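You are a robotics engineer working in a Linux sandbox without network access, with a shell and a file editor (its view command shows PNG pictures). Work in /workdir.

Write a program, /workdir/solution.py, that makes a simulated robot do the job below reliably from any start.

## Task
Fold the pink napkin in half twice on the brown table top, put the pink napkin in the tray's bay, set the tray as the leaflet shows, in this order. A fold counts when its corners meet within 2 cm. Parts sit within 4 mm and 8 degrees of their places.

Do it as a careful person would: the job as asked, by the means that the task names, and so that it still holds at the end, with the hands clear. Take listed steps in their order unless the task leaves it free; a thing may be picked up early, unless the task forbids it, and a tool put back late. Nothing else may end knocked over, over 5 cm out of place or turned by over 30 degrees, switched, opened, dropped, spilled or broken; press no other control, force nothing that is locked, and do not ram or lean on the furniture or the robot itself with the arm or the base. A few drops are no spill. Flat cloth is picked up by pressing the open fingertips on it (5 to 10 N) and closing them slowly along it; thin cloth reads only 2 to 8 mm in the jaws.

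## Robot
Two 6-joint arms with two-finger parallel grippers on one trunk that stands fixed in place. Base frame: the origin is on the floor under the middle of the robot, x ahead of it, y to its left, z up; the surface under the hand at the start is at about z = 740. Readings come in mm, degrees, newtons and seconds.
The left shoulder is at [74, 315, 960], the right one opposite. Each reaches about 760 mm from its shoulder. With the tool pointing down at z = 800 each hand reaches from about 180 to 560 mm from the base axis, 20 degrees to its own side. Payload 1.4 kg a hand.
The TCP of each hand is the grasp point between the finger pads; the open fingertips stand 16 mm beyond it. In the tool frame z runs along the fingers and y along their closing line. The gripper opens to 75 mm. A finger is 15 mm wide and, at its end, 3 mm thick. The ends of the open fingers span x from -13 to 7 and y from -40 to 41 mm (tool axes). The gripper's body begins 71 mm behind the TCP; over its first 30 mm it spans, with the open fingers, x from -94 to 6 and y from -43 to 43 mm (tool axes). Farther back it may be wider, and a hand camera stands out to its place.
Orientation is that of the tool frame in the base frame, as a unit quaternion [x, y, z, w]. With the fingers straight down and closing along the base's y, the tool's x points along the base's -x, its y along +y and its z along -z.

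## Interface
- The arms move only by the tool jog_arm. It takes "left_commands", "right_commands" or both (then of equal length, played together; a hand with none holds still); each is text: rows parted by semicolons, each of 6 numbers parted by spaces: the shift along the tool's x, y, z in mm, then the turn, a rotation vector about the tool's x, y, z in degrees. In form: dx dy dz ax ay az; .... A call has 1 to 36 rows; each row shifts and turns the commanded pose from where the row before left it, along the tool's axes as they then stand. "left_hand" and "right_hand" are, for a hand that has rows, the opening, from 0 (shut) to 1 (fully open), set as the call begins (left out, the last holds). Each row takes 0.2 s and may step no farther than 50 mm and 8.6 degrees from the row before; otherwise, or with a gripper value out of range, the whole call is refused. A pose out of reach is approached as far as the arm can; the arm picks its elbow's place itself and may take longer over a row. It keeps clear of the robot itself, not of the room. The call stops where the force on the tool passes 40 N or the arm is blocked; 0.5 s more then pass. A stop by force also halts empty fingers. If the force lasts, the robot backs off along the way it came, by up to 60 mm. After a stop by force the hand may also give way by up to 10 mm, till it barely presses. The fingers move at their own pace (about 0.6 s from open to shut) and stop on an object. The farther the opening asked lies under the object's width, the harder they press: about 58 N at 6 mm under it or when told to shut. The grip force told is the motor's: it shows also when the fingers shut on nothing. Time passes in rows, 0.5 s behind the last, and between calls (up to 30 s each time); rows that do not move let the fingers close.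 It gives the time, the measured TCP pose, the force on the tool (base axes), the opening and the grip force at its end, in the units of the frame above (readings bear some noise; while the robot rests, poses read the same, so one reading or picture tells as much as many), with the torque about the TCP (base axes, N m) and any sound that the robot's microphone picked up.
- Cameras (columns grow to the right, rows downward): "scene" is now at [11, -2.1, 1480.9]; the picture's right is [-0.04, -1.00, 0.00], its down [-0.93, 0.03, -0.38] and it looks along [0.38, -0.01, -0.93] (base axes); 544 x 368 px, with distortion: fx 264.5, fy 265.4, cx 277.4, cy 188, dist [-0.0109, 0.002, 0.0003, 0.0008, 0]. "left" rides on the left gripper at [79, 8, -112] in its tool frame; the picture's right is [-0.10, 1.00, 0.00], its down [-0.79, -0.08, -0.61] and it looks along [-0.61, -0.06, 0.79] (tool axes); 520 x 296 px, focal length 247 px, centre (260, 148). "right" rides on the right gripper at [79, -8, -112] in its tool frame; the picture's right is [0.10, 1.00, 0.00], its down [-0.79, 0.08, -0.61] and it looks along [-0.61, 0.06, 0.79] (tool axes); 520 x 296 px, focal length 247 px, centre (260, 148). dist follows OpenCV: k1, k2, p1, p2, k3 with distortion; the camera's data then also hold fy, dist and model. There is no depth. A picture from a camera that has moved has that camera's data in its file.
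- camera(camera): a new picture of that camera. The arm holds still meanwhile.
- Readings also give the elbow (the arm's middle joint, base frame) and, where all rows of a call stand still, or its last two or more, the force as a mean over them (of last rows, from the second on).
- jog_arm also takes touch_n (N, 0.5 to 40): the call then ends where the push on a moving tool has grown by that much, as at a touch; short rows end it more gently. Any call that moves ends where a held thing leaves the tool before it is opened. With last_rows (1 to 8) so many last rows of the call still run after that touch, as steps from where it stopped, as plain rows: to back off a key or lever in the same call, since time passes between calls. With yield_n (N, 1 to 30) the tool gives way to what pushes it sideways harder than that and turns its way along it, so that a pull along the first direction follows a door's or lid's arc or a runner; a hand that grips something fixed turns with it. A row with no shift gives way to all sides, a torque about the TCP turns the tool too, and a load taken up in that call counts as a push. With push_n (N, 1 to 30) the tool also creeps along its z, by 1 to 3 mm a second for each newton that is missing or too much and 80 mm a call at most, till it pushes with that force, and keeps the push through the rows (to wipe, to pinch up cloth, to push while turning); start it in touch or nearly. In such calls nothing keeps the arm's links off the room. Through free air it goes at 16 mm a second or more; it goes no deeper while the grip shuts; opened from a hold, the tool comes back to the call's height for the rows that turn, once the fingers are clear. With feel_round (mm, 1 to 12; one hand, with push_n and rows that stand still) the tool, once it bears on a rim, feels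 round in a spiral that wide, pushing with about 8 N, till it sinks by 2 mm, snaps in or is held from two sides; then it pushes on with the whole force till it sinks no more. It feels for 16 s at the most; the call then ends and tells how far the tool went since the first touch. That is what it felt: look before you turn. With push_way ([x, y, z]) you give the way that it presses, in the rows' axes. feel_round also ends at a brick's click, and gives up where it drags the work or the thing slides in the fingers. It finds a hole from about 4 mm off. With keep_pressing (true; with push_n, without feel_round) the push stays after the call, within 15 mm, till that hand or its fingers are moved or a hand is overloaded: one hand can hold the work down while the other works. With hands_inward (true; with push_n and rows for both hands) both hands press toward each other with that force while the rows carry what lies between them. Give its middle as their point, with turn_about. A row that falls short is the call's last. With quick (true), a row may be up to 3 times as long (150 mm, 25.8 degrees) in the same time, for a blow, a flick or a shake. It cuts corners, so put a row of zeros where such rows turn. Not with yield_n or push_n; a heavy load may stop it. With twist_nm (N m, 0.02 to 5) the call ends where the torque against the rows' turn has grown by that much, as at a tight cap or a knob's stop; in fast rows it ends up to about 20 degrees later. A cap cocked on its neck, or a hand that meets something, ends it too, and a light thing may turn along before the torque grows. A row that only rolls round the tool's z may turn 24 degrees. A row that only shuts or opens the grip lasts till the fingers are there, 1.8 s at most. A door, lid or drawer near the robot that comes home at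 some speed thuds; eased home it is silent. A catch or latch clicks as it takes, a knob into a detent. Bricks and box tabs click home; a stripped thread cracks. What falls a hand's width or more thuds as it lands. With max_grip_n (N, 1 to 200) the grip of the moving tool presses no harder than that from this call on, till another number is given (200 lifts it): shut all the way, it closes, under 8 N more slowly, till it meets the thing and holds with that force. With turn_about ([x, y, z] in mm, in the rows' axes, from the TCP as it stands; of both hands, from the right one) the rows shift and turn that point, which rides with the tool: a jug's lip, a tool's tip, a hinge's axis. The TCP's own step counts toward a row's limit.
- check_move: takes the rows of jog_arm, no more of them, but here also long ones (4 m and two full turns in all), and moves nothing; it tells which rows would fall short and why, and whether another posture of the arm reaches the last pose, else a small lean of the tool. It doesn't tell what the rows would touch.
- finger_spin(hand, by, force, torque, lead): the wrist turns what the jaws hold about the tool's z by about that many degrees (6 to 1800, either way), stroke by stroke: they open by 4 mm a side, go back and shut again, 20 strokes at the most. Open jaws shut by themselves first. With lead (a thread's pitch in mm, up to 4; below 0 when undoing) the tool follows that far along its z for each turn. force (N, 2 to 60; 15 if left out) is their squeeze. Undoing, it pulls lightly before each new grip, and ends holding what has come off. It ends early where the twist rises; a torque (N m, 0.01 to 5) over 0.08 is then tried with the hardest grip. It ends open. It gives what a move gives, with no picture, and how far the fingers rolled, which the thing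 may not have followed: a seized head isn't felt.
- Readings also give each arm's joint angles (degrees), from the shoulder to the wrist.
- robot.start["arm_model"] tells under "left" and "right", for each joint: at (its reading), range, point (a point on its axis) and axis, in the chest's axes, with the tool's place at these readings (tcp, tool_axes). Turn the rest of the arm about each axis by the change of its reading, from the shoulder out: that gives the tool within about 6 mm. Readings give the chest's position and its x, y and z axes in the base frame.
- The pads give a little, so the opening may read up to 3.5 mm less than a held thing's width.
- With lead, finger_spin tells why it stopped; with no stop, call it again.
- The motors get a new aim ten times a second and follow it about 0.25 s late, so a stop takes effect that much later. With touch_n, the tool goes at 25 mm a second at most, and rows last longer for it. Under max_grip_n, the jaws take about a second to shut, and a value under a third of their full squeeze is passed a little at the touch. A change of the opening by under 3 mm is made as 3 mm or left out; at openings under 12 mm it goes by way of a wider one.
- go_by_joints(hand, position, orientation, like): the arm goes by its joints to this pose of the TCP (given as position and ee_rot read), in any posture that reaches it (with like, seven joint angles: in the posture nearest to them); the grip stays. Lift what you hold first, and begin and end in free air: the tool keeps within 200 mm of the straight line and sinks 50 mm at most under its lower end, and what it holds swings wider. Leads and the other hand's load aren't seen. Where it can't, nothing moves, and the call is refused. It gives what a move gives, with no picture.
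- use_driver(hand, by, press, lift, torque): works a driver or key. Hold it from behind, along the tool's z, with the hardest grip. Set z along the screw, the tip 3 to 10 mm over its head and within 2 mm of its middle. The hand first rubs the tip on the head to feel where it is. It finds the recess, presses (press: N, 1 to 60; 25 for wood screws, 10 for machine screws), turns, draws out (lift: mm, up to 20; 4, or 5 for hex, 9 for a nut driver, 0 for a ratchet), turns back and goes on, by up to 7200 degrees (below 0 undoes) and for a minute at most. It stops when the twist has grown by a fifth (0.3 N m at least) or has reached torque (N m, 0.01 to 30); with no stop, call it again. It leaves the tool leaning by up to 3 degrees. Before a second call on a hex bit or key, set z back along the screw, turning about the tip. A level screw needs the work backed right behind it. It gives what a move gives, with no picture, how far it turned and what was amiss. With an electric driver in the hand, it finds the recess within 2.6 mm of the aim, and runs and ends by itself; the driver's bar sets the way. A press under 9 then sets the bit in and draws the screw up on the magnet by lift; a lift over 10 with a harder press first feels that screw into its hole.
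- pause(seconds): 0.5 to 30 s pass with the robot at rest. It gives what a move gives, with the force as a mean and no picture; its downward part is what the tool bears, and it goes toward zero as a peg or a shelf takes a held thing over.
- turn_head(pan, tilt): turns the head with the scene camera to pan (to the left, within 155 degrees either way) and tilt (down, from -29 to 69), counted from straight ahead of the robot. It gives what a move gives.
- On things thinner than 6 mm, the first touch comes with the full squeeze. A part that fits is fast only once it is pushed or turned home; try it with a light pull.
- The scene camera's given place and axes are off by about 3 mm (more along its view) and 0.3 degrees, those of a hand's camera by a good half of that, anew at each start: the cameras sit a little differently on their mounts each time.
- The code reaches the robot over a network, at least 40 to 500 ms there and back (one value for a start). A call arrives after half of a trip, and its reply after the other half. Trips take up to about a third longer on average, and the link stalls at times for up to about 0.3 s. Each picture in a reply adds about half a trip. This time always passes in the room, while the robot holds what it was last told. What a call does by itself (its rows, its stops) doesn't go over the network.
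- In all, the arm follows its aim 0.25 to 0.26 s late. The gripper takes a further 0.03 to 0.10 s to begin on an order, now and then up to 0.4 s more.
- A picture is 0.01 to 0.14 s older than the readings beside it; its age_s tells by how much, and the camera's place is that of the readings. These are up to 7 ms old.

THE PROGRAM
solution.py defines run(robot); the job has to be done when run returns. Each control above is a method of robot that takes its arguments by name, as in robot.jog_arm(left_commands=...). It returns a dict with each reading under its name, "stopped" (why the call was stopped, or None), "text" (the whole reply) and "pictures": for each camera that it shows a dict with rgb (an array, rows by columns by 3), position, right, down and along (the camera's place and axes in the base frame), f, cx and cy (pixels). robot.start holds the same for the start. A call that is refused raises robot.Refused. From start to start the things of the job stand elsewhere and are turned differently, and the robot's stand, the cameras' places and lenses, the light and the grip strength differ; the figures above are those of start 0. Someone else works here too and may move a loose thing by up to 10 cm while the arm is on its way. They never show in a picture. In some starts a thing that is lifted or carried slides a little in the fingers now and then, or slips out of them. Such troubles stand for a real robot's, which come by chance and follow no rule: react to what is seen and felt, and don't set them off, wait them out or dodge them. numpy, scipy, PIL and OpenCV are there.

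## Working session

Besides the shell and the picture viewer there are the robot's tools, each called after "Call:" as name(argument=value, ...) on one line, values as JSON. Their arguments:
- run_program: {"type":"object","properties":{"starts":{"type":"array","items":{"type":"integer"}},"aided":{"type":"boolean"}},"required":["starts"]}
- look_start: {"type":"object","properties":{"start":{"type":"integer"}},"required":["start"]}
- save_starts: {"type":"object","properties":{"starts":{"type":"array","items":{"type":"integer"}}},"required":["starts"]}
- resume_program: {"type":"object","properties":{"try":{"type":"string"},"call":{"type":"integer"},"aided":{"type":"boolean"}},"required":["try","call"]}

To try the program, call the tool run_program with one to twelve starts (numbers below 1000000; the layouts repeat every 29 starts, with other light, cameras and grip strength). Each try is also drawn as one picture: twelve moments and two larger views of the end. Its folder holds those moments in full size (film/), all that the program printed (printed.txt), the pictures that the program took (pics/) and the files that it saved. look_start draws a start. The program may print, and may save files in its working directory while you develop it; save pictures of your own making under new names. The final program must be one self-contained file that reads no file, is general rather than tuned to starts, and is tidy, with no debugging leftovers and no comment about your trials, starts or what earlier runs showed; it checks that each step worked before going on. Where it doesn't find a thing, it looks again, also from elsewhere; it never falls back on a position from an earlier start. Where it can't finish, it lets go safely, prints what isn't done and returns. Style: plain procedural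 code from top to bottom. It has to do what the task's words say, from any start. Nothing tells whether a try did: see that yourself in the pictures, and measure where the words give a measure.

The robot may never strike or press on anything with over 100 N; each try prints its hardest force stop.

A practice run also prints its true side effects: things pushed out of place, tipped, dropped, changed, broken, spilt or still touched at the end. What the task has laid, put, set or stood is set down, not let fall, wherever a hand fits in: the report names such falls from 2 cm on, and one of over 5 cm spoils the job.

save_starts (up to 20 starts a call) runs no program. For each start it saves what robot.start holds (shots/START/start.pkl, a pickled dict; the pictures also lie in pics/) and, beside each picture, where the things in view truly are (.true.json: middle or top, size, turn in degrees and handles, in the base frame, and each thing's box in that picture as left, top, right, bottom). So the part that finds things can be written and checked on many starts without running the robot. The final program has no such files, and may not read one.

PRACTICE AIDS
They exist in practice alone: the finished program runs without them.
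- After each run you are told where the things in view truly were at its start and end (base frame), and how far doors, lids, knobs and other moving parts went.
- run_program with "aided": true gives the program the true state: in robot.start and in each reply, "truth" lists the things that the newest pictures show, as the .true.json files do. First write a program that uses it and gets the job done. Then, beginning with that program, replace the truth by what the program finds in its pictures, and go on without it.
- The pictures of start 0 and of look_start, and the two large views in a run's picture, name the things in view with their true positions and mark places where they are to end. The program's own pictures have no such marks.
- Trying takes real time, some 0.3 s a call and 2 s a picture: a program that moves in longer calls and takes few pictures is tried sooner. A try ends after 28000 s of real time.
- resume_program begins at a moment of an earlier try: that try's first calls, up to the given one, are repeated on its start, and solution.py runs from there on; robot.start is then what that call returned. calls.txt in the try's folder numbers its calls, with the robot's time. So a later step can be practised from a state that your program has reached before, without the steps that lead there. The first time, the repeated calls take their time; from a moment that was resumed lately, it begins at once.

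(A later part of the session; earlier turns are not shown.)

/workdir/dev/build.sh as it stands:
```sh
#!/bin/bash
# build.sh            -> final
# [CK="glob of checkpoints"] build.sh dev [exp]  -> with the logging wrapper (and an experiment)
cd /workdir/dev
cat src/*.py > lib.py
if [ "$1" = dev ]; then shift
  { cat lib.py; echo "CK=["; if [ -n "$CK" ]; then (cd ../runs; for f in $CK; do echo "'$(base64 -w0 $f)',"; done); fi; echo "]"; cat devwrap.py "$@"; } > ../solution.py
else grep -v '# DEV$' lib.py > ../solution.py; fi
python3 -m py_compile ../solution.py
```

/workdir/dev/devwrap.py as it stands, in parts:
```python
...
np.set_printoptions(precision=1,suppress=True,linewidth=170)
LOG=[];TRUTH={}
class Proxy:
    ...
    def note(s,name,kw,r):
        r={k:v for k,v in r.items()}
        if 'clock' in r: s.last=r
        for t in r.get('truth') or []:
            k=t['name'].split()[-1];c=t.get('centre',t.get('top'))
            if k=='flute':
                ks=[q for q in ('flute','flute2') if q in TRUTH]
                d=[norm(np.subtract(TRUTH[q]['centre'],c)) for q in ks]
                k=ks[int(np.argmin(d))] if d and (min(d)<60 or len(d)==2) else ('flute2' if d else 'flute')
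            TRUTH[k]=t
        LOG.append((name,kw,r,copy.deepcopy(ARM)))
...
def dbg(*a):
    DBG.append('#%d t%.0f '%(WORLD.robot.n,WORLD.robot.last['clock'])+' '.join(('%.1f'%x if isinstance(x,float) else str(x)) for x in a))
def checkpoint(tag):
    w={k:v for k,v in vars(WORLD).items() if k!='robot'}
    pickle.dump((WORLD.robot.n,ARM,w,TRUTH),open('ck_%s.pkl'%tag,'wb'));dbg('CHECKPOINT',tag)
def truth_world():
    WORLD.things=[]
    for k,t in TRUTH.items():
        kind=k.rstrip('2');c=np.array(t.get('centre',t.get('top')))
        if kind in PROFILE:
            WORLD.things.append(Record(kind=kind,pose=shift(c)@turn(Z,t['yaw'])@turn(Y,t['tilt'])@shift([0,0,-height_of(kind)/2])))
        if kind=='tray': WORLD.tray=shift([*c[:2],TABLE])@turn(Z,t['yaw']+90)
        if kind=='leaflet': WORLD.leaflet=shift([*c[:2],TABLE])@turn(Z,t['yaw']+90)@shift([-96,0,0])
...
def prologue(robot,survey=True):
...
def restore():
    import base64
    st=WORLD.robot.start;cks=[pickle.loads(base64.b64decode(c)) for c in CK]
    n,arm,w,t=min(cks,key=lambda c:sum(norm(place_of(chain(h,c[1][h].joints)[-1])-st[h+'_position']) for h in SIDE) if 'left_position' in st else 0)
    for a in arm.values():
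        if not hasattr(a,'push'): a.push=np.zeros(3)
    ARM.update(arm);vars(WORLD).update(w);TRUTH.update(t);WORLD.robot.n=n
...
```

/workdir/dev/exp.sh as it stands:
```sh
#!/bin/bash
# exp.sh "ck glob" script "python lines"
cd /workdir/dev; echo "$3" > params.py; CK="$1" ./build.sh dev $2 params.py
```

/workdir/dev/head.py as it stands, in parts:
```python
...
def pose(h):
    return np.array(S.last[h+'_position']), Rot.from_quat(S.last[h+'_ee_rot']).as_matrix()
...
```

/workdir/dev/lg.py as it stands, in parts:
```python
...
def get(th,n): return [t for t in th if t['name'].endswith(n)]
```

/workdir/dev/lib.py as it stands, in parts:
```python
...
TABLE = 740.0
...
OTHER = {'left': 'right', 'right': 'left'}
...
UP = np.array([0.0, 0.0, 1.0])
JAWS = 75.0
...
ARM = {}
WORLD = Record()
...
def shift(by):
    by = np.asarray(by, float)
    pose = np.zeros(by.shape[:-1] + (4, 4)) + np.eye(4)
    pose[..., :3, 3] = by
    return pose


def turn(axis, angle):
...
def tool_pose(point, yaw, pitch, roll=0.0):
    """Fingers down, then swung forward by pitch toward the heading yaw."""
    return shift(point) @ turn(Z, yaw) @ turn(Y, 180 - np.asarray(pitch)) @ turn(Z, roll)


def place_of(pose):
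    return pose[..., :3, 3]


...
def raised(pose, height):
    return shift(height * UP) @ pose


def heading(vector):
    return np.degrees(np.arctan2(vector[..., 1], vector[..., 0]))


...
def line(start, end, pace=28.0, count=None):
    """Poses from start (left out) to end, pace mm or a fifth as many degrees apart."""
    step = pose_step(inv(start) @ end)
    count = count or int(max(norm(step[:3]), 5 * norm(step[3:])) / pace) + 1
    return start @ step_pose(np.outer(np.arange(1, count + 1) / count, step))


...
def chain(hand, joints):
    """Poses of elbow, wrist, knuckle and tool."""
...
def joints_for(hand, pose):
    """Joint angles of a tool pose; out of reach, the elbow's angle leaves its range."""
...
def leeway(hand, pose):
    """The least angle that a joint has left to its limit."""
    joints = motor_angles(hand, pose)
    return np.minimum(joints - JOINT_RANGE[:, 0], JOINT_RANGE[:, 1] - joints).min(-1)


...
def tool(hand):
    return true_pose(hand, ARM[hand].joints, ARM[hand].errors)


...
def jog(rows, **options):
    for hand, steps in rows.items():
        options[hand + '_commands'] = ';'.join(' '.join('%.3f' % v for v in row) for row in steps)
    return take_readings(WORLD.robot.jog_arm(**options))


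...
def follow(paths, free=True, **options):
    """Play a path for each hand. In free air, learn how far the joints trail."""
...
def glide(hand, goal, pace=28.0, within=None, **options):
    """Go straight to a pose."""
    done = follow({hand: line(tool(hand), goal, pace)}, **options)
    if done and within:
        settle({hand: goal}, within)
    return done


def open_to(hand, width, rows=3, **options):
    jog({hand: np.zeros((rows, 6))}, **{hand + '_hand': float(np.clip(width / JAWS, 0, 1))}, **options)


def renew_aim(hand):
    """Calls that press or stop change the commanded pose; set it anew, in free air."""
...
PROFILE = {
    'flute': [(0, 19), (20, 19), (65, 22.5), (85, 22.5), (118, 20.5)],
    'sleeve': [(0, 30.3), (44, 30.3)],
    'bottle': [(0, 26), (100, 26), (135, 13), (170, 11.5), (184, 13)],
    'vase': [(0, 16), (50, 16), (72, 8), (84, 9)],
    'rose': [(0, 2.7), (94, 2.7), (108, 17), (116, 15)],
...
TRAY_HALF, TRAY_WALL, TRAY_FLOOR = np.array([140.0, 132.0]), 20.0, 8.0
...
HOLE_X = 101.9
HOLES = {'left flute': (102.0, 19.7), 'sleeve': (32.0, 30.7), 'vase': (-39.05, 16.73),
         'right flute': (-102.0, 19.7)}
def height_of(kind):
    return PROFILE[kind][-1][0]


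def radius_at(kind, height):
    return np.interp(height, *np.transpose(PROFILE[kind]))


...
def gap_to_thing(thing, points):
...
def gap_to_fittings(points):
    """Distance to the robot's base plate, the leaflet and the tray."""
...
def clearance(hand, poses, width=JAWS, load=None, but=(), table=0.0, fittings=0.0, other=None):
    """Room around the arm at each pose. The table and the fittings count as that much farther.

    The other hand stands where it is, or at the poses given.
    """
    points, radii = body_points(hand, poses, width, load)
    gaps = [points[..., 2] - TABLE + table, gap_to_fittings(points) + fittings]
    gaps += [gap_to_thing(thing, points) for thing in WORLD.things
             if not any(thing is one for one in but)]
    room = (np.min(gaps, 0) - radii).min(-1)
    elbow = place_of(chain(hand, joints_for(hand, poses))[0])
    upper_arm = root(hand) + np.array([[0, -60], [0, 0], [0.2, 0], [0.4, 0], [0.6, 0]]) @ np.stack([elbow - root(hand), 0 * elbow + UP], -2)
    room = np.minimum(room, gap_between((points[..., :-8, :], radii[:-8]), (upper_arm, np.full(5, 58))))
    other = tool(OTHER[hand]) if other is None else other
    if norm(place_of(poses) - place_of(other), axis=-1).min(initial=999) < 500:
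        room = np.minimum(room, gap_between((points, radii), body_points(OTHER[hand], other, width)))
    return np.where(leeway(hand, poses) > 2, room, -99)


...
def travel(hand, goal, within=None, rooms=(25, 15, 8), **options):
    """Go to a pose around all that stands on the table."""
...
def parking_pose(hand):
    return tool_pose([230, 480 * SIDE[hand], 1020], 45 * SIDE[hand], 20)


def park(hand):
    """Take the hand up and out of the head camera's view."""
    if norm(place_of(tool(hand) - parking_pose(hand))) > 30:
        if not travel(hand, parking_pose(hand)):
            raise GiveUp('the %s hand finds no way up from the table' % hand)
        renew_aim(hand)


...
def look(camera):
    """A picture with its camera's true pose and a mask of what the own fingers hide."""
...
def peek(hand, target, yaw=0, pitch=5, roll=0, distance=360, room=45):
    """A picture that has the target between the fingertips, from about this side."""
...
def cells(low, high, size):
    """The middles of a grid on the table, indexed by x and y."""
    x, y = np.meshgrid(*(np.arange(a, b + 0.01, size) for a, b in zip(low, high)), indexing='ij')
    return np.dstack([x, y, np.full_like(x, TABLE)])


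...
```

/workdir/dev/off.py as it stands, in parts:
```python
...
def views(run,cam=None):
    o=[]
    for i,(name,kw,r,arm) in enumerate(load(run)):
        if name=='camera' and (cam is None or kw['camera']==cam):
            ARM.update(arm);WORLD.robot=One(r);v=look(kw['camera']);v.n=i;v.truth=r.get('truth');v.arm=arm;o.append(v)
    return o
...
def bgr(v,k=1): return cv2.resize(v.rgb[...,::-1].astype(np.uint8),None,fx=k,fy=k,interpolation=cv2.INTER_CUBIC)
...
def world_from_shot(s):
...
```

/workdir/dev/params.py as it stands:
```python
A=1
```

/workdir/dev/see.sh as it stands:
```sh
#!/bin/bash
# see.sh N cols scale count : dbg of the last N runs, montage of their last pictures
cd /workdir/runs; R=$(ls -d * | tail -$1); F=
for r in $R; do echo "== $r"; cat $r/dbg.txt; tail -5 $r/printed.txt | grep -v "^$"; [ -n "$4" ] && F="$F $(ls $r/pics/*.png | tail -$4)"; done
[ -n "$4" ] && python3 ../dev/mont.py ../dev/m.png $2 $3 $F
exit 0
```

```bash
cd /workdir/dev; cat mont.py; ls ../runs | grep -E "^01[0-4]"; cat > t3.py <<'E'
from off import *
ims=[]
for r in ('013_start20','014_start23'):
    V=views(r);print(r,[(v.camera,v.n) for v in V])
    ims+=[bgr(V[0],2)[60:660,60:1000]]+[bgr(v,1.5) for v in V if v.camera=='left'][-2:]
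W=np.zeros((1200,1720,3),np.uint8)
for i in range(2):
    a,b,c=ims[3*i:3*i+3];W[600*i:600*i+600,:940]=a;W[600*i:600*i+300,940:]=b[70:370];W[600*i+300:600*i+600,940:]=c[70:370]
cv2.imwrite('m.png',W)
E
python3 t3.py
```

```text
import sys, cv2, numpy as np
def mont(files, cols, out, scale=1.0, crop=None):
    ims=[]
    for f in files:
        im=cv2.imread(f) if isinstance(f,str) else f
        if crop: im=im[crop[1]:crop[3],crop[0]:crop[2]]
        im=cv2.resize(im,None,fx=scale,fy=scale,interpolation=cv2.INTER_CUBIC)
        ims.append(im)
    h=max(i.shape[0] for i in ims); w=max(i.shape[1] for i in ims)
    rows=(len(ims)+cols-1)//cols
    M=np.zeros((rows*h,cols*w,3),np.uint8)
    for k,im in enumerate(ims):
        M[k//cols*h:k//cols*h+im.shape[0],k%cols*w:k%cols*w+im.shape[1]]=im
    cv2.imwrite(out,M)
if __name__=='__main__':
    mont(sys.argv[4:],int(sys.argv[2]),sys.argv[1],float(sys.argv[3]))
010_start9
011_start19
011_start4
012_start19
012_start4
013_start18
013_start20
013_start21
013_start24
014_start11
014_start2
014_start23
014_start48
013_start20 [('scene', 5), ('left', 7), ('left', 9), ('left', 11), ('left', 13), ('left', 15), ('left', 17), ('left', 19), ('left', 21), ('left', 23), ('right', 27), ('right', 29), ('right', 31), ('right', 33), ('right', 35), ('right', 37), ('right', 39), ('scene', 42), ('left', 45), ('left', 55), ('right', 59), ('right', 70), ('scene', 71), ('right', 74), ('right', 85), ('scene', 86), ('right', 89), ('right', 101)]
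014_start23 [('scene', 5), ('left', 7), ('left', 9), ('left', 11), ('left', 13), ('left', 15), ('left', 17), ('left', 19), ('left', 21), ('left', 23), ('right', 27), ('right', 29), ('right', 31), ('right', 33), ('right', 35), ('right', 37), ('right', 39), ('scene', 42), ('left', 61), ('right', 62)]
```

View /workdir/dev/m.png

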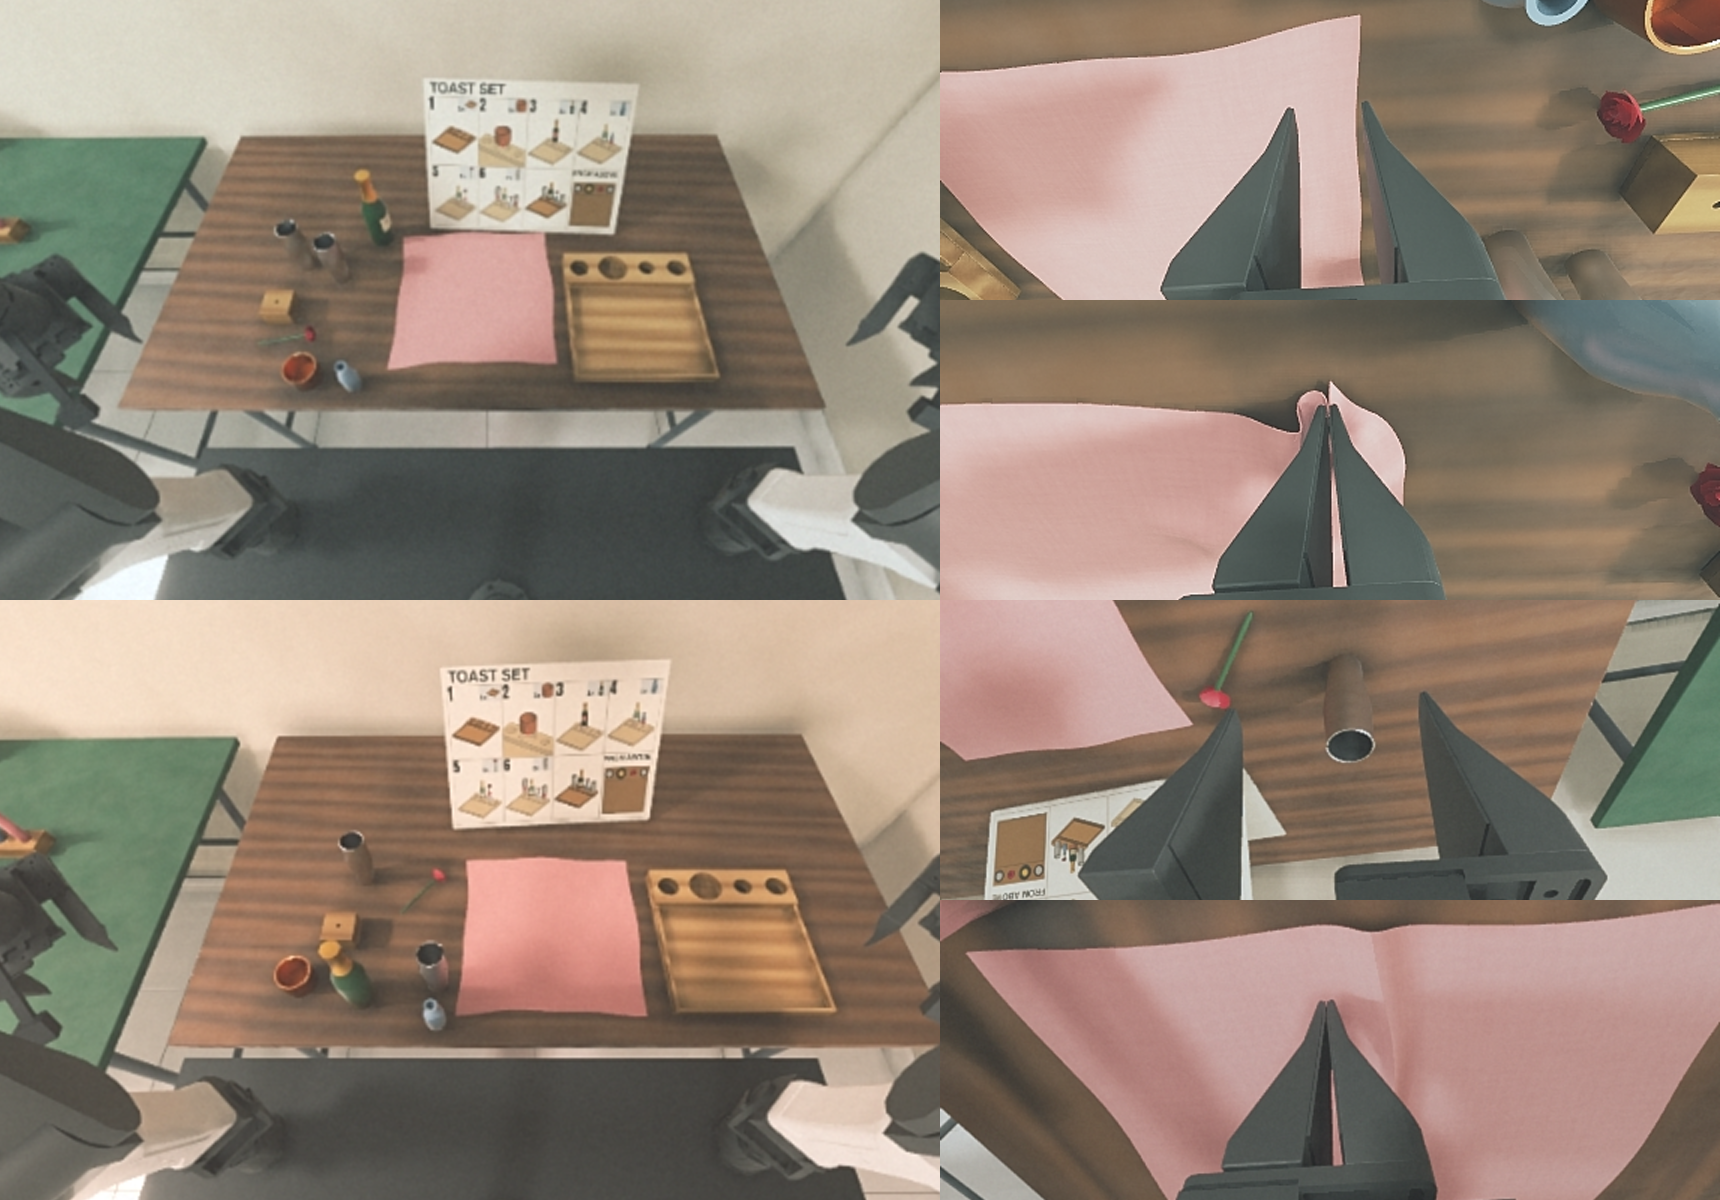

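```bash
cd /workdir/dev; cat > src/50_parts.py <<'E'


# ---------------------------------------------------------------- taking and setting down

# How a thing is held: heights on its axis and angles of the hand to that axis, the best first.
HOLDS = {'flute': ((62, 75, 95), (30, 20, 40, 10, 50, 0, 60)),
         'sleeve': ((42, 36), (30, 20, 40, 10, 0, 48, 55)),
         'bottle': ((156,), (20, 10, 30, 0, 40, 50, 60, 70)),
         'vase': ((45, 36), (35, 45, 25, 15, 0, 55)),
         'rose': ((106,), (55, 50, 60, 65)),
         'stem': ((55, 40, 25), (83, 98, 68, 113, 53, 125))}
SPINS = turn(Z, np.arange(0, 360, 10))
BACK_OFF = 85.0
SQUEEZE = 35


def upright(thing):
    return thing.pose[2, 2] > 0.9


def girth(kind, grip):
    """The opening with which the fingers hold a thing."""
    if kind == 'rose':
        return 2 * radius_at(kind, grip[2, 3])
    return 2 * radius_at(kind, grip[2, 3] + np.linspace(-12, 40, 14)).max()


def best_poses(hand, thing, poses, grip, width, rises):
    """Tool poses for this grip on a thing at any of these poses, with their ratings and rooms."""
    tools = (poses[:, None] @ SPINS @ grip).reshape(-1, 4, 4)
    order = np.repeat(np.arange(len(poses)), len(SPINS))
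    slack = np.min([leeway(hand, way) for way in (tools, raised(tools, rises[-1]), tools @ shift([0, 0, -BACK_OFF]))], 0)
    usable = (slack > 3) & (tools[:, 2, 2] < -0.2) & (abs(tools[:, 2, 1]) < 0.35)
    tools, order, slack = tools[usable], order[usable], slack[usable]
    ways = [tools @ shift([0, 0, -back]) for back in (0, 25, 55, BACK_OFF)] + [raised(tools, rise) for rise in rises]
    room = clearance(hand, np.array(ways), width, but=[thing], table=14, fittings=10,
                     other=parking_pose(OTHER[hand])).min(0)
    twist = abs(joints_for(hand, tools)[:, 4:] - [90, 0]).sum(1)
    rating = np.minimum(room, 12) + 0.2 * np.minimum(room, 25) + 0.3 * np.minimum(slack, 12)
    return tools, rating - 0.02 * twist - 0.1 * order - 20 * abs(tools[:, 2, 1]), room


def plan_move(hand, thing, goals, holds=None, rise=25):
    """The grip, and the tool poses at which to take a thing and to set it down at one of the goals."""
    plans = []
    for (rank, height), (second_rank, angle) in product(*map(enumerate, holds or HOLDS[thing.kind])):
        grip = tool_pose([0, 0, height], 0, angle)
        for spare in (24, 13):
            width = min(girth(thing.kind, grip) + spare, JAWS)
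            takes, rating, room = best_poses(hand, thing, thing.pose[None], grip, width, [25])
            if room.max(initial=0) > 9:
                break
        if room.max(initial=0) < 3:
            continue
        puts, put_rating, put_room = best_poses(hand, thing, goals, grip, girth(thing.kind, grip) + 8, [rise / 2, rise])
        if put_room.max(initial=0) > 1:
            score = rating.max() + put_rating.max() - 1.5 * rank - second_rank + 0.1 * spare
            plans.append(Record(score=score, grip=grip, width=width, take=takes[rating.argmax()],
                                put=puts[put_rating.argmax()], rooms=(room[rating.argmax()], put_room[put_rating.argmax()])))
    return max(plans, key=lambda plan: plan.score, default=None)


def free_spots(thing, around, reach=100):
    """Places on the table near a point that are clear of everything else, the nearest first."""
    spots = cells(around - reach, around + reach, 25).reshape(-1, 3)
    gaps = [spots[:, 0] - WORLD.table_front + 20, gap_to_fittings(spots + 10 * UP)]
    gaps += [gap_to_thing(other, spots + 10 * UP) for other in WORLD.things if other is not thing]
    spots = spots[np.min(gaps, 0) > 90]
    return spots[norm(spots[:, :2] - around, axis=1).argsort()]


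def lying_pose(kind, point, yaw):
    """A thing on its side with its middle over a point and its top toward a heading."""
    slope = 7.0 if kind == 'rose' else 0.0
    rest = 9.5 if kind == 'rose' else max(radius for _, radius in PROFILE[kind])
    return shift(point + rest * UP) @ turn(Z, yaw) @ turn(Y, 90 - slope) @ shift([0, 0, -height_of(kind) / 2])


def take(hand, thing, plan):
    """Take a thing and lift it a little."""
    arm = ARM[hand]
    open_to(hand, plan.width)
    if not travel(hand, plan.take @ shift([0, 0, -BACK_OFF]), within=1.5):
        return False
    before = thing.pose
    if not confirm(thing, look(hand)):
        return False
    grip = thing.pose @ inv(before) @ plan.take
    if not glide(hand, grip @ shift([0, 0, -22]), 12, within=1.2) or not glide(hand, grip, 6, within=1.2):
        return False
    open_to(hand, 0, 9, max_grip_n=SQUEEZE)
    tell('gripped', hand, thing, girth(thing.kind, plan.grip))  # DEV
    if abs(arm.width - girth(thing.kind, plan.grip)) > 7:
        return False
    held = inv(tool(hand)) @ thing.pose @ inv(inv(grip) @ thing.pose @ plan.grip)
    arm.load = Record(kind=thing.kind, pose=held, thing=thing)
    WORLD.things.remove(thing)
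    goal = raised(tool(hand), 22)
    glide(hand, goal, 6, within=2)
    look(hand); tell('lifted', hand, thing)  # DEV
    return True


def let_go(hand, pose):
    """Open the fingers a little and draw them back; the thing then has this pose."""
    arm = ARM[hand]
    thing, arm.load = arm.load.thing, None
    open_to(hand, arm.width + 10, 5)
    arm.aim = chain(hand, arm.joints + arm.sag)[-1]
    thing.pose = pose
    WORLD.things.append(thing)
    follow({hand: line(tool(hand), tool(hand) @ shift([0, 0, -BACK_OFF]), 8)}, free=False)
    renew_aim(hand)


def set_down(hand, plan):
    arm = ARM[hand]
    thing, goal = arm.load.thing, plan.put @ inv(plan.grip)
    put = goal @ inv(arm.load.pose)
    if not travel(hand, raised(put, 18), within=1.5):
        return False
    look(hand); tell('over spot', hand, thing)  # DEV
    glide(hand, raised(put, -3), 4, free=False)
    let_go(hand, goal)
    confirm(thing, look(hand))
    return True


def relay_point():
    return np.array([max(WORLD.table_front + 120, 400), WORLD.tray[1, 3] + 270])


def hand_over(thing, goal, rise):
    """The left hand puts a thing where the right one can take it."""
    if thing.kind == 'rose':
        spots = free_spots(thing, relay_point() - [30, 20])[:12]
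        goals = np.array([lying_pose('rose', spot, yaw) for spot in spots[::2] for yaw in range(0, 360, 30)])
        rated = [best_poses('right', thing, pose[None], tool_pose([0, 0, 106], 0, 55), 58, [25])[1].max(initial=0) for pose in goals]
        goals = goals[np.argsort(rated)[::-1][:min(14, (np.array(rated) > 10).sum())]]
        plan = plan_move('left', thing, goals, HOLDS['stem'])
    else:
        plan = plan_move('left', thing, shift(free_spots(thing, relay_point())[:3]))
    show_plan('left', thing, plan)  # DEV
    if plan is None:
        return False
    park('right')
    return take('left', thing, plan) and set_down('left', plan)


def seat_pose(hole, lift=0):
    return WORLD.tray @ shift([HOLE_X, HOLES[hole][0], TRAY_FLOOR + lift])


# What goes where: the thing, its hole, the heights of its foot and of the rim over the hole's floor.
STEPS = [('sleeve', 'sleeve', 0, 20), ('bottle', 'sleeve', 3, 44), ('vase', 'vase', 0, 20),
         ('rose', 'vase', 4, 84), ('flute', 'left flute', 0, 20), ('flute', 'right flute', 0, 20)]


def insert(plan, hole, lift, rim):
    arm = ARM['right']
    thing = arm.load.thing
    spin = inv(seat_pose(hole, lift)) @ plan.put @ inv(plan.grip)
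    if not travel('right', seat_pose(hole, rim + 14) @ spin @ inv(arm.load.pose), within=1.5):
        return False
    peek('left', place_of(seat_pose(hole, rim + 10)), 0, 20, 0, 330)
    for height in (10, 6, 6):
        sight(thing, [look('right'), look('left')])
        glide('right', seat_pose(hole, rim + height) @ spin @ inv(arm.load.pose), 4, within=0.6)
    look('right'); look('left'); tell('hover', 'right', thing, seat_pose(hole, rim))  # DEV
    goal = seat_pose(hole, rim - 7) @ spin @ inv(arm.load.pose)
    glide('right', goal, 2.5, free=False)
    short = tool('right')[2, 3] - goal[2, 3]
    look('right'); tell('down %.1f' % short, 'right', thing, seat_pose(hole, rim))  # DEV
    if short > 4 and thing.kind != 'rose':
        reply = jog({'right': np.zeros((10, 6))}, push_n=9, feel_round=5, push_way=list(-UP @ tool('right')[:3, :3]))
        dbg(reply['text'][:300])  # DEV
        arm.aim = chain('right', arm.joints + arm.sag)[-1]
        look('right'); tell('felt', 'right', thing, seat_pose(hole, rim))  # DEV
    rest = (tool('right') @ arm.load.pose)[2, 3] - seat_pose(hole, lift)[2, 3]
    glide('right', raised(tool('right'), -rest), 4, free=False)
    look('right'); tell('home', 'right', thing, seat_pose(hole, lift))  # DEV
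    let_go('right', seat_pose(hole, lift))
    look('right'); look('left'); tell('free', 'right', thing, seat_pose(hole, lift))  # DEV
    thing.placed = True
    return True


def set_part(kind, hole, lift, rim):
    for _ in range(3):
        survey()
        thing = min((thing for thing in WORLD.things if thing.kind == kind and not thing.placed),
                    key=lambda thing: thing.pose[1, 3])
        plan = plan_move('right', thing, seat_pose(hole, lift)[None], rise=rim + 14)
        show_plan('right', thing, plan)  # DEV
        if plan and plan.rooms[0] > 11 and plan.take[1, 3] < relay_point()[1] + 90:
            park('left')
            return take('right', thing, plan) and insert(plan, hole, lift, rim)
        if not hand_over(thing, seat_pose(hole, lift), rim + 14):
            return False
    return False
E
cat > partsdev.py <<'E'

def true_of(thing,near=None):
    near=place_of(thing.pose) if near is None else near
    c=[t for t in LASTT if t['name'].split()[-1]==thing.kind]
    if not c: return None
    P=[shift(t['centre'])@turn(Z,t['yaw'])@turn(Y,t['tilt'])@shift([0,0,-height_of(thing.kind)/2]) for t in c]
    k=int(np.argmin([norm(place_of(p)-near) for p in P]));true_of.t=c[k];return P[k]
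def tell(tag,hand,thing,ref=None):
    arm=ARM[hand];est=tool(hand)@arm.load.pose if arm.load else thing.pose
    p=true_of(thing,place_of(est))
    if tag=='gripped': return dbg(tag,arm.width,'of',ref,'N',arm.squeeze)
    if p is None: return dbg(tag,'unseen')
    c=np.array(true_of.t['centre']);mid=place_of(est@shift([0,0,height_of(thing.kind)/2]))
    dbg(tag,thing.kind,'true-est',(c-mid).round().astype(int),'tilt',true_of.t['tilt'],'yaw',true_of.t['yaw'],*(('c-ref',(c-place_of(ref)-height_of(thing.kind)/2*UP).round().astype(int)) if ref is not None else ()),'w',arm.width)
def show_plan(hand,thing,p):
    dbg('plan',hand,thing.kind,*(() if p is None else ('h',p.grip[2,3],'p',np.degrees(np.arccos(-p.grip[2,2])),'w',p.width,'at',place_of(p.take).astype(int),int(heading(p.take[:3,1])-90),'to',place_of(p.put).astype(int),int(heading(p.put[:3,1])-90),np.array(p.rooms))))
E
cat > x30.py <<'E'
def confirm(thing,view):
    p=true_of(thing)
    if p is None: return False
    if upright(thing): p=shift(place_of(p))
    else: p=lying_pose('rose',np.array([*true_of.t['centre'][:2],true_of.t['centre'][2]-9.5]),true_of.t['yaw'])
    d=place_of(p-thing.pose)
    if upright(thing): thing.pose=shift(d)@thing.pose
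    else: thing.pose=p@turn(Z,heading((inv(p)@thing.pose)[:3,0]))
    dbg('confirm',d);return norm(d)<25
def sight(thing,views):
    load=ARM['right'].load;est=tool('right')@load.pose
    if true_of(thing,place_of(est)) is None: return
    d=np.array(true_of.t['centre'])-place_of(est@shift([0,0,height_of(thing.kind)/2]))
    load.pose=inv(tool('right'))@shift(d*0.8)@est
    t=TRUTH['tray'];WORLD.tray=shift([*t['centre'][:2],TABLE])@turn(Z,t['yaw']+90)
def survey(): look('scene')
def body(robot):
    if START<0: prologue(robot,True)
    else: restore()
    truth_world();WORLD.table_front=WORLD.tray[0,3]-180
    for t in WORLD.things: t.placed=False
    for i,step in enumerate(STEPS):
        if i<START: continue
        ok=set_part(*step);checkpoint('p%d'%(i+1))
        if not ok:
            dbg('FAILED',step)
            if any(a.load for a in ARM.values()): break
    park('right');park('left');look('scene')
E
python3 - <<'E'
import re
s=open('devwrap.py').read()
s=s.replace("LOG=[];TRUTH={}","LOG=[];TRUTH={};LASTT=[]").replace("        for t in r.get('truth') or []:","        if r.get('truth'): LASTT[:]=r['truth']\n        for t in r.get('truth') or []:")
open('devwrap.py','w').write(s+open('partsdev.py').read())
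s=open('src/20_plan.py').read()
s=s.replace("    other = tool(OTHER[hand]) if other is None else other\n","    other = tool(OTHER[hand]) if other is None else other\n")
open('src/20_plan.py','w').write(s)
E
grep -h -A0 "silk rose" ../shots/{0,1,2,3}/pics/*scene*.true.json | python3 -c "
import sys,json,re
for m in re.findall(r'\{\"name\": \"silk rose\"[^}]*\}',sys.stdin.read()): print(m)"
./build.sh; cat > t4.py <<'E'
from off import *
import lib
L.WORLD.robot=None
exec(open('partsdev.py').read(),L.__dict__)
o=[];L.dbg=lambda *a:o.append(' '.join(('%.0f'%x if isinstance(x,float) else str(x)) for x in a[1:]))
L.park=lambda h:0
def fake(h,t,p): t.pose=p.put@inv(p.grip);return True
L.take=fake;L.set_down=lambda h,p:True
for s in [int(a) for a in sys.argv[1:]] or range(29):
    world_from_shot(s);t0=time.time();print('--',s)
    for t in WORLD.things: t.placed=False
    for kind,hole,lift,rim in STEPS:
        c=[t for t in WORLD.things if t.kind==kind and not t.placed]
        if not c: print('no',kind);continue
        t=min(c,key=lambda t:t.pose[1,3]);o.clear()
        hand_over(t,None,0)
        p=plan_move('right',t,seat_pose(hole,lift)[None],rise=rim+14);L.show_plan('right',t,p)
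        t.pose=seat_pose(hole,lift);t.placed=True;print(' | '.join(o))
    print('%.1f s'%(time.time()-t0))
E
python3 t4.py 20 4
```

```text
{"name": "silk rose", "centre": [280.0, 249.0, 750.0], "size": [34.0, 34.0, 116.0], "yaw": 36.0, "tilt": 83, "foot_top_z": [720.0, 779.0], "box": [171, 186, 206, 212]}
{"name": "silk rose", "centre": [205.0, 303.0, 749.0], "size": [34.0, 34.0, 116.0], "yaw": 112.0, "tilt": 83, "foot_top_z": [720.0, 778.0], "box": [171, 217, 184, 239]}
{"name": "silk rose", "centre": [473.0, 407.0, 749.0], "size": [34.0, 34.0, 116.0], "yaw": -99.0, "tilt": 83, "foot_top_z": [720.0, 778.0], "box": [143, 174, 168, 203]}
{"name": "silk rose", "centre": [412.0, 253.0, 749.0], "size": [34.0, 34.0, 116.0], "yaw": 100.0, "tilt": 83, "foot_top_z": [720.0, 778.0], "box": [198, 184, 208, 213]}
-- 20
left sleeve h 42 p 30 w 75 at [320 359 782] 52 to [400  -5 782] -40 [34.3 39.1] | right sleeve h 42 p 30 w 75 at [400  -5 782] 39 to [ 551 -243  790] 10 [39.1 15.1]
left bottle h 156 p 40 w 50 at [657 259 896] 0 to [400  -5 896] -40 [66.5 92. ] | right bottle h 156 p 20 w 50 at [400  -5 896] 39 to [ 551 -243  907] 10 [122.1  97.9]
left vase h 45 p 35 w 56 at [305 267 785] -59 to [400  -5 785] -40 [27.7 42.5] | right vase h 45 p 45 w 56 at [400  -5 785] 39 to [ 551 -314  793] 70 [38.1 18.8]
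left rose h 55 p 125 w 18 at [393 413 748] 11 to [343   2 749] -59 [6.7 7.2] | right rose h 106 p 55 w 54 at [368 -41 755] -59 to [ 551 -314  858] 0 [11.  17.1]
left flute h 62 p 30 w 69 at [548 333 802] 42 to [400  -5 802] -40 [26.1 59.1] | right flute h 62 p 40 w 69 at [400  -5 802] 39 to [ 551 -173  810] -59 [59.9 16.9]
left flute h 62 p 30 w 69 at [582 415 802] 16 to [400  -5 802] -40 [59.1 59.1] | right flute h 62 p 10 w 69 at [400  -5 802] 39 to [ 551 -377  810] -59 [59.2 22.5]
8.1 s
-- 4
left sleeve h 42 p 30 w 75 at [384 266 782] -6 to [440 -55 782] -40 [23.6 39.1] | right sleeve h 42 p 30 w 75 at [440 -55 782] 29 to [ 601 -293  790] 0 [39.1 15.1]
left bottle h 156 p 20 w 50 at [503 307 896] 1 to [440 -55 896] -40 [ 54.9 132.8] | right bottle h 156 p 30 w 50 at [440 -55 896] 29 to [ 601 -293  907] 0 [125.2  98.1]
left vase h 45 p 35 w 56 at [430 343 785] 2 to [440 -55 785] -40 [26.4 42.5] | right vase h 45 p 45 w 56 at [440 -55 785] 29 to [ 601 -364  793] 59 [42.6 15.3]
left rose | right rose
left flute h 62 p 30 w 69 at [553 214 802] -10 to [440 -55 802] -40 [18.7 59.1] | right flute h 62 p 40 w 69 at [440 -55 802] 29 to [ 601 -223  810] -59 [59.9 16.9]
left flute h 62 p 30 w 69 at [582 306 802] 4 to [440 -55 802] -40 [39.7 59.1] | right flute h 95 p 30 w 69 at [440 -55 835] 29 to [ 601 -427  843] -59 [92.1 16. ]
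8.7 s
```

```bash
cd /workdir/dev; python3 - <<'E'
s=open('src/50_parts.py').read()
s=s.replace('''# How a thing is held: heights on its axis and angles of the hand to that axis, the best first.
HOLDS = {'flute': ((62, 75, 95), (30, 20, 40, 10, 50, 0, 60)),
         'sleeve': ((42, 36), (30, 20, 40, 10, 0, 48, 55)),
         'bottle': ((156,), (20, 10, 30, 0, 40, 50, 60, 70)),
         'vase': ((45, 36), (35, 45, 25, 15, 0, 55)),
         'rose': ((106,), (55, 50, 60, 65)),
         'stem': ((55, 40, 25), (83, 98, 68, 113, 53, 125))}''','''# How a thing is held: heights on its axis, angles of the hand to that axis (the best first),
# and how far toward the fingertips it sits.
HOLDS = {'flute': ((62, 75, 95), (30, 20, 40, 10, 50, 0, 60), 0),
         'sleeve': ((42, 36), (30, 20, 40, 10, 0, 48, 55), 0),
         'bottle': ((156,), (20, 10, 30, 0, 40, 50, 60, 70), 0),
         'vase': ((45, 36), (35, 45, 25, 15, 0, 55), 0),
         'rose': ((106,), (55, 50, 60, 65), 6),
         'stem': ((62, 48, 30), (83, 98, 68, 113, 53, 125), 9)}''')
s=s.replace('''    plans = []
    for (rank, height), (second_rank, angle) in product(*map(enumerate, holds or HOLDS[thing.kind])):
        grip = tool_pose([0, 0, height], 0, angle)
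''','''    heights, angles, out = holds or HOLDS[thing.kind]
    plans = []
    for (rank, height), (second_rank, angle) in product(enumerate(heights), enumerate(angles)):
        grip = tool_pose([0, 0, height], 0, angle) @ shift([0, 0, -out])
''')
s=s.replace("tool_pose([0, 0, 106], 0, 55), 58","tool_pose([0, 0, 106], 0, 55) @ shift([0, 0, -6]), 58")
s=s.replace("room = clearance(hand, np.array(ways), width, but=[thing], table=14, fittings=10,","room = clearance(hand, np.array(ways), width, but=[thing], table=13, fittings=10,")
open('src/50_parts.py','w').write(s)
E
./build.sh; python3 t4.py 20 2 18 | grep -E "rose|^--| s$"; ./exp.sh "" x30.py "START=-1"
```

```text
-- 20
left rose h 57 p 125 w 29 at [393 413 756] 11 to [393   1 756] -59 [12.9 13.8] | right rose h 109 p 55 w 57 at [420 -43 760] -59 to [ 547 -314  861] 10 [14.8 19.6]
10.5 s
-- 2
left rose h 49 p 83 w 18 at [474 416 756] -99 to [343 -90 757] -88 [ 4.7 12.7] | right rose h 109 p 55 w 57 at [ 345 -150  760] -90 to [ 547 -414  861] 10 [15.3 19.6]
8.2 s
-- 18
left rose | right rose
7.3 s
```

Call:
run_program(starts=[20,2,18], aided=true)

```text
start 20: the program ran to its end; ended at 108 s after 55 calls; force stops 0; side effects: toast cooler is still touched; picture: runs/060_start20/film.png
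truly, at the start (base frame, mm): pink napkin middle [507.0, 47.0, 740.0], its own corners [[335.0, 209.0, 741.0], [347.0, -114.0, 741.0], [669.0, -108.0, 742.0], [659.0, 214.0, 741.0]], 100% lying open; brown table top top [640.0, 50.0, 740.0], turned -90.0 degrees; tray's bay top [415.0, -275.0, 748.0], turned -90.0 degrees; toasting flute middle [548.0, 333.0, 799.0], turned 32.0 degrees; copper bottle sleeve middle [320.0, 359.0, 762.0], turned 152.0 degrees; slim vase middle [305.0, 267.0, 782.0], turned 170.0 degrees; toasting flute middle [582.0, 415.0, 799.0], turned -24.0 degrees; small sparkling wine bottle middle [657.0, 259.0, 832.0], turned 19.0 degrees; silk rose middle [396.0, 414.0, 749.0], turned 11.0 degrees; rose block middle [460.0, 435.0, 761.0], turned -90.0 degrees; oak toast tray middle [450.0, -275.0, 754.0], turned -90.0 degrees
truly, at the end (base frame, mm): pink napkin middle [507.0, 47.0, 740.0], its own corners [[335.0, 209.0, 741.0], [347.0, -114.0, 741.0], [669.0, -108.0, 742.0], [659.0, 214.0, 741.0]], 100% lying open; brown table top top [640.0, 50.0, 740.0], turned -90.0 degrees; tray's bay top [415.0, -275.0, 748.0], turned -90.0 degrees; toasting flute middle [548.0, 333.0, 799.0], turned 32.0 degrees; copper bottle sleeve middle [225.0, 480.0, 999.0], turned 145.0 degrees; slim vase middle [305.0, 267.0, 782.0], turned 170.0 degrees; toasting flute middle [582.0, 415.0, 799.0], turned -24.0 degrees; small sparkling wine bottle middle [657.0, 259.0, 832.0], turned 19.0 degrees; silk rose middle [396.0, 414.0, 749.0], turned 11.0 degrees; rose block middle [460.0, 435.0, 761.0], turned -90.0 degrees; oak toast tray middle [450.0, -275.0, 754.0], turned -90.0 degrees

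start 2: the program ran to its end; ended at 107 s after 59 calls; force stops 0; side effects: toast cooler is still touched; picture: runs/060_start2/film.png
truly, at the start (base frame, mm): pink napkin middle [458.0, -47.0, 740.0], its own corners [[290.0, 119.0, 741.0], [295.0, -205.0, 741.0], [618.0, -205.0, 742.0], [613.0, 117.0, 741.0]], 100% lying open; brown table top top [640.0, -50.0, 740.0], turned -90.0 degrees; tray's bay top [415.0, -375.0, 748.0], turned -90.0 degrees; toasting flute middle [422.0, 195.0, 799.0], turned 22.0 degrees; copper bottle sleeve middle [312.0, 185.0, 762.0], turned -170.0 degrees; slim vase middle [331.0, 293.0, 782.0], turned 145.0 degrees; toasting flute middle [482.0, 460.0, 799.0], turned -135.0 degrees; small sparkling wine bottle middle [583.0, 229.0, 832.0], turned 134.0 degrees; silk rose middle [473.0, 407.0, 749.0], turned -99.0 degrees; rose block middle [460.0, 335.0, 761.0], turned -90.0 degrees; oak toast tray middle [450.0, -375.0, 754.0], turned -90.0 degrees
truly, at the end (base frame, mm): pink napkin middle [458.0, -47.0, 740.0], its own corners [[290.0, 119.0, 741.0], [295.0, -205.0, 741.0], [618.0, -205.0, 742.0], [613.0, 117.0, 741.0]], 100% lying open; brown table top top [640.0, -50.0, 740.0], turned -90.0 degrees; tray's bay top [415.0, -375.0, 748.0], turned -90.0 degrees; toasting flute middle [422.0, 195.0, 799.0], turned 22.0 degrees; copper bottle sleeve middle [227.0, 472.0, 1001.0], turned -54.0 degrees; slim vase middle [331.0, 293.0, 782.0], turned 145.0 degrees; toasting flute middle [482.0, 460.0, 799.0], turned -135.0 degrees; small sparkling wine bottle middle [583.0, 229.0, 832.0], turned 134.0 degrees; silk rose middle [473.0, 407.0, 749.0], turned -99.0 degrees; rose block middle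 [460.0, 335.0, 761.0], turned -90.0 degrees; oak toast tray middle [450.0, -375.0, 754.0], turned -90.0 degrees

start 18: the program ran to its end; ended at 119 s after 58 calls; force stops 0; side effects: none; picture: runs/060_start18/film.png
truly, at the start (base frame, mm): pink napkin middle [504.0, -4.0, 740.0], its own corners [[334.0, 160.0, 741.0], [343.0, -164.0, 741.0], [665.0, -160.0, 743.0], [657.0, 162.0, 741.0]], 100% lying open; brown table top top [690.0, 0.0, 740.0], turned -90.0 degrees; tray's bay top [465.0, -325.0, 748.0], turned -90.0 degrees; toasting flute middle [492.0, 503.0, 799.0], turned -123.0 degrees; copper bottle sleeve middle [349.0, 332.0, 762.0], turned 101.0 degrees; slim vase middle [482.0, 371.0, 782.0], turned 116.0 degrees; toasting flute middle [739.0, 267.0, 799.0], turned -48.0 degrees; small sparkling wine bottle middle [525.0, 255.0, 832.0], turned 67.0 degrees; silk rose middle [614.0, 385.0, 749.0], turned 126.0 degrees; oak toast tray middle [500.0, -325.0, 754.0], turned -90.0 degrees; rose block middle [604.0, 431.0, 761.0], turned -120.0 degrees
truly, at the end (base frame, mm): pink napkin middle [504.0, -4.0, 740.0], its own corners [[334.0, 160.0, 741.0], [343.0, -164.0, 741.0], [665.0, -160.0, 743.0], [657.0, 162.0, 741.0]], 100% lying open; brown table top top [690.0, 0.0, 740.0], turned -90.0 degrees; tray's bay top [465.0, -325.0, 748.0], turned -90.0 degrees; toasting flute middle [492.0, 503.0, 799.0], turned -123.0 degrees; copper bottle sleeve middle [337.0, 406.0, 771.0], turned -176.0 degrees; slim vase middle [482.0, 371.0, 782.0], turned 116.0 degrees; toasting flute middle [739.0, 267.0, 799.0], turned -48.0 degrees; small sparkling wine bottle middle [525.0, 255.0, 832.0], turned 67.0 degrees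; silk rose middle [614.0, 385.0, 749.0], turned 126.0 degrees; rose block middle [604.0, 431.0, 761.0], turned -120.0 degrees; oak toast tray middle [500.0, -325.0, 754.0], turned -90.0 degrees
```

```bash
cd /workdir/dev; ./see.sh 3 | cut -c1-260
```

```text
== 060_start18
#5 t8 fittings 306.0 leaf [ 824. -134.    9.] 0.71 tray [ 500.  -323.6   -0.5] 0.18 266
#19 t39 cal left 7 [ 0.1 -0.8  0.9 -2.   0.7 -0.3 -8.   2.4 -2.  -3.4  2.5  2.5] miss 0.46
#39 t82 cal right 7 [ 0.4 -0.5  0.9 -1.8  1.6 -0.8 -5.4  2.8 -0.8 -6.1 -1.3  2.8] miss 0.40
#41 t90 CHECKPOINT cal
#42 t90 plan right sleeve h 42.0 p 55.0 w 75.0 at [349 332 782] 61 to [ 601 -293  790] 0 [32.4 17.4]
#42 t90 plan left sleeve h 42.0 p 30.0 w 75.0 at [349 332 782] 31 to [440 -55 782] -40 [29.9 38.1]
#48 t100 confirm [0. 0. 0.]
#54 t111 gripped 60.3 of 60.6 N 33.4
#57 t114 lifted sleeve true-est [ -5 -14   3] tilt 0 yaw 101.0 w 60.3
#57 t114 CHECKPOINT p1
#57 t114 FAILED ('sleeve', 'sleeve', 0, 20)
#58 t119 STOPPED stopped in row 5 (left hand): the held thing left the tool; the commanded pose is now the measured one {}
#58 t119 EXC File "solution.py", line 448, in park raise GiveUp('the %s hand finds no way up from the table' % hand) <run_path>.GiveUp: the left hand finds no way up from the table
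== 060_start2
#5 t7 fittings 186.0 leaf [760. -90.  -9.] 0.63 tray [ 450.4 -373.1   -0. ] 0.19 307
#19 t32 cal left 7 [-0.5 -0.3  1.4 -0.5  0.4  1.5  0.3  0.6  1.3 -5.4  0.2  2.7] miss 0.44
#39 t68 cal right 7 [ 0.4 -1.   1.9  3.1  0.3  0.1 19.1  0.4 -1.2 -1.2  0.7 -0.8] miss 0.39
#41 t75 CHECKPOINT cal
#42 t75 plan right sleeve h 42.0 p 30.0 w 75.0 at [312 185 782] 80 to [ 551 -343  790] 0 [25.2 15.1]
#42 t75 plan left sleeve h 42.0 p 30.0 w 75.0 at [312 185 782] -70 to [ 400 -105  782] -50 [25.2 38.1]
#45 t83 confirm [0. 0. 0.]
#53 t94 gripped 59.3 of 60.6 N 33.9
#56 t97 lifted sleeve true-est [11 16  7] tilt 0 yaw -169.0 w 59.3
#56 t97 CHECKPOINT p1
#56 t97 FAILED ('sleeve', 'sleeve', 0, 20)
== 060_start20
#5 t8 fittings 190.0 leaf [680. -70.  -3.] 0.64 tray [ 452.9 -277.7   -0. ] 0.20 273
#19 t36 cal left 6 [-0.7 -0.5  0.9 -1.8 -0.5  4.  -4.3 -2.1  1.7 -2.   1.   0.1] miss 0.41
#39 t77 cal right 7 [-0.1 -0.9  1.5  0.5 -0.4 -2.   8.3 -4.1 -3.8 -5.8 -0.5  5.5] miss 0.56
#41 t84 CHECKPOINT cal
#42 t84 plan right sleeve
#42 t84 plan left sleeve h 42.0 p 30.0 w 75.0 at [320 359 782] 52 to [400  -5 782] -40 [34.3 38.1]
#45 t90 confirm [0. 0. 0.]
#48 t97 gripped 59.5 of 60.6 N 31.4
#52 t101 lifted sleeve true-est [  7 -15   7] tilt 1 yaw 152.0 w 59.5
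#52 t101 CHECKPOINT p1
#52 t101 FAILED ('sleeve', 'sleeve', 0, 20)
```

```bash
cd /workdir/dev; python3 - <<'E'
s=open('src/50_parts.py').read()
s=s.replace("    held = inv(tool(hand)) @ thing.pose @ inv(inv(grip) @ thing.pose @ plan.grip)\n    arm.load = Record(kind=thing.kind, pose=held, thing=thing)","    arm.load = Record(kind=thing.kind, pose=inv(tool(hand)) @ grip @ inv(plan.grip), thing=thing)")
open('src/50_parts.py','w').write(s)
E
sed -i 's/cat \$r\/dbg.txt;/grep -vE "fittings|cal left|cal right|CHECKPOINT cal" $r\/dbg.txt;/' see.sh
./exp.sh "" x30.py "START=-1"
```

```text
(no output)
```

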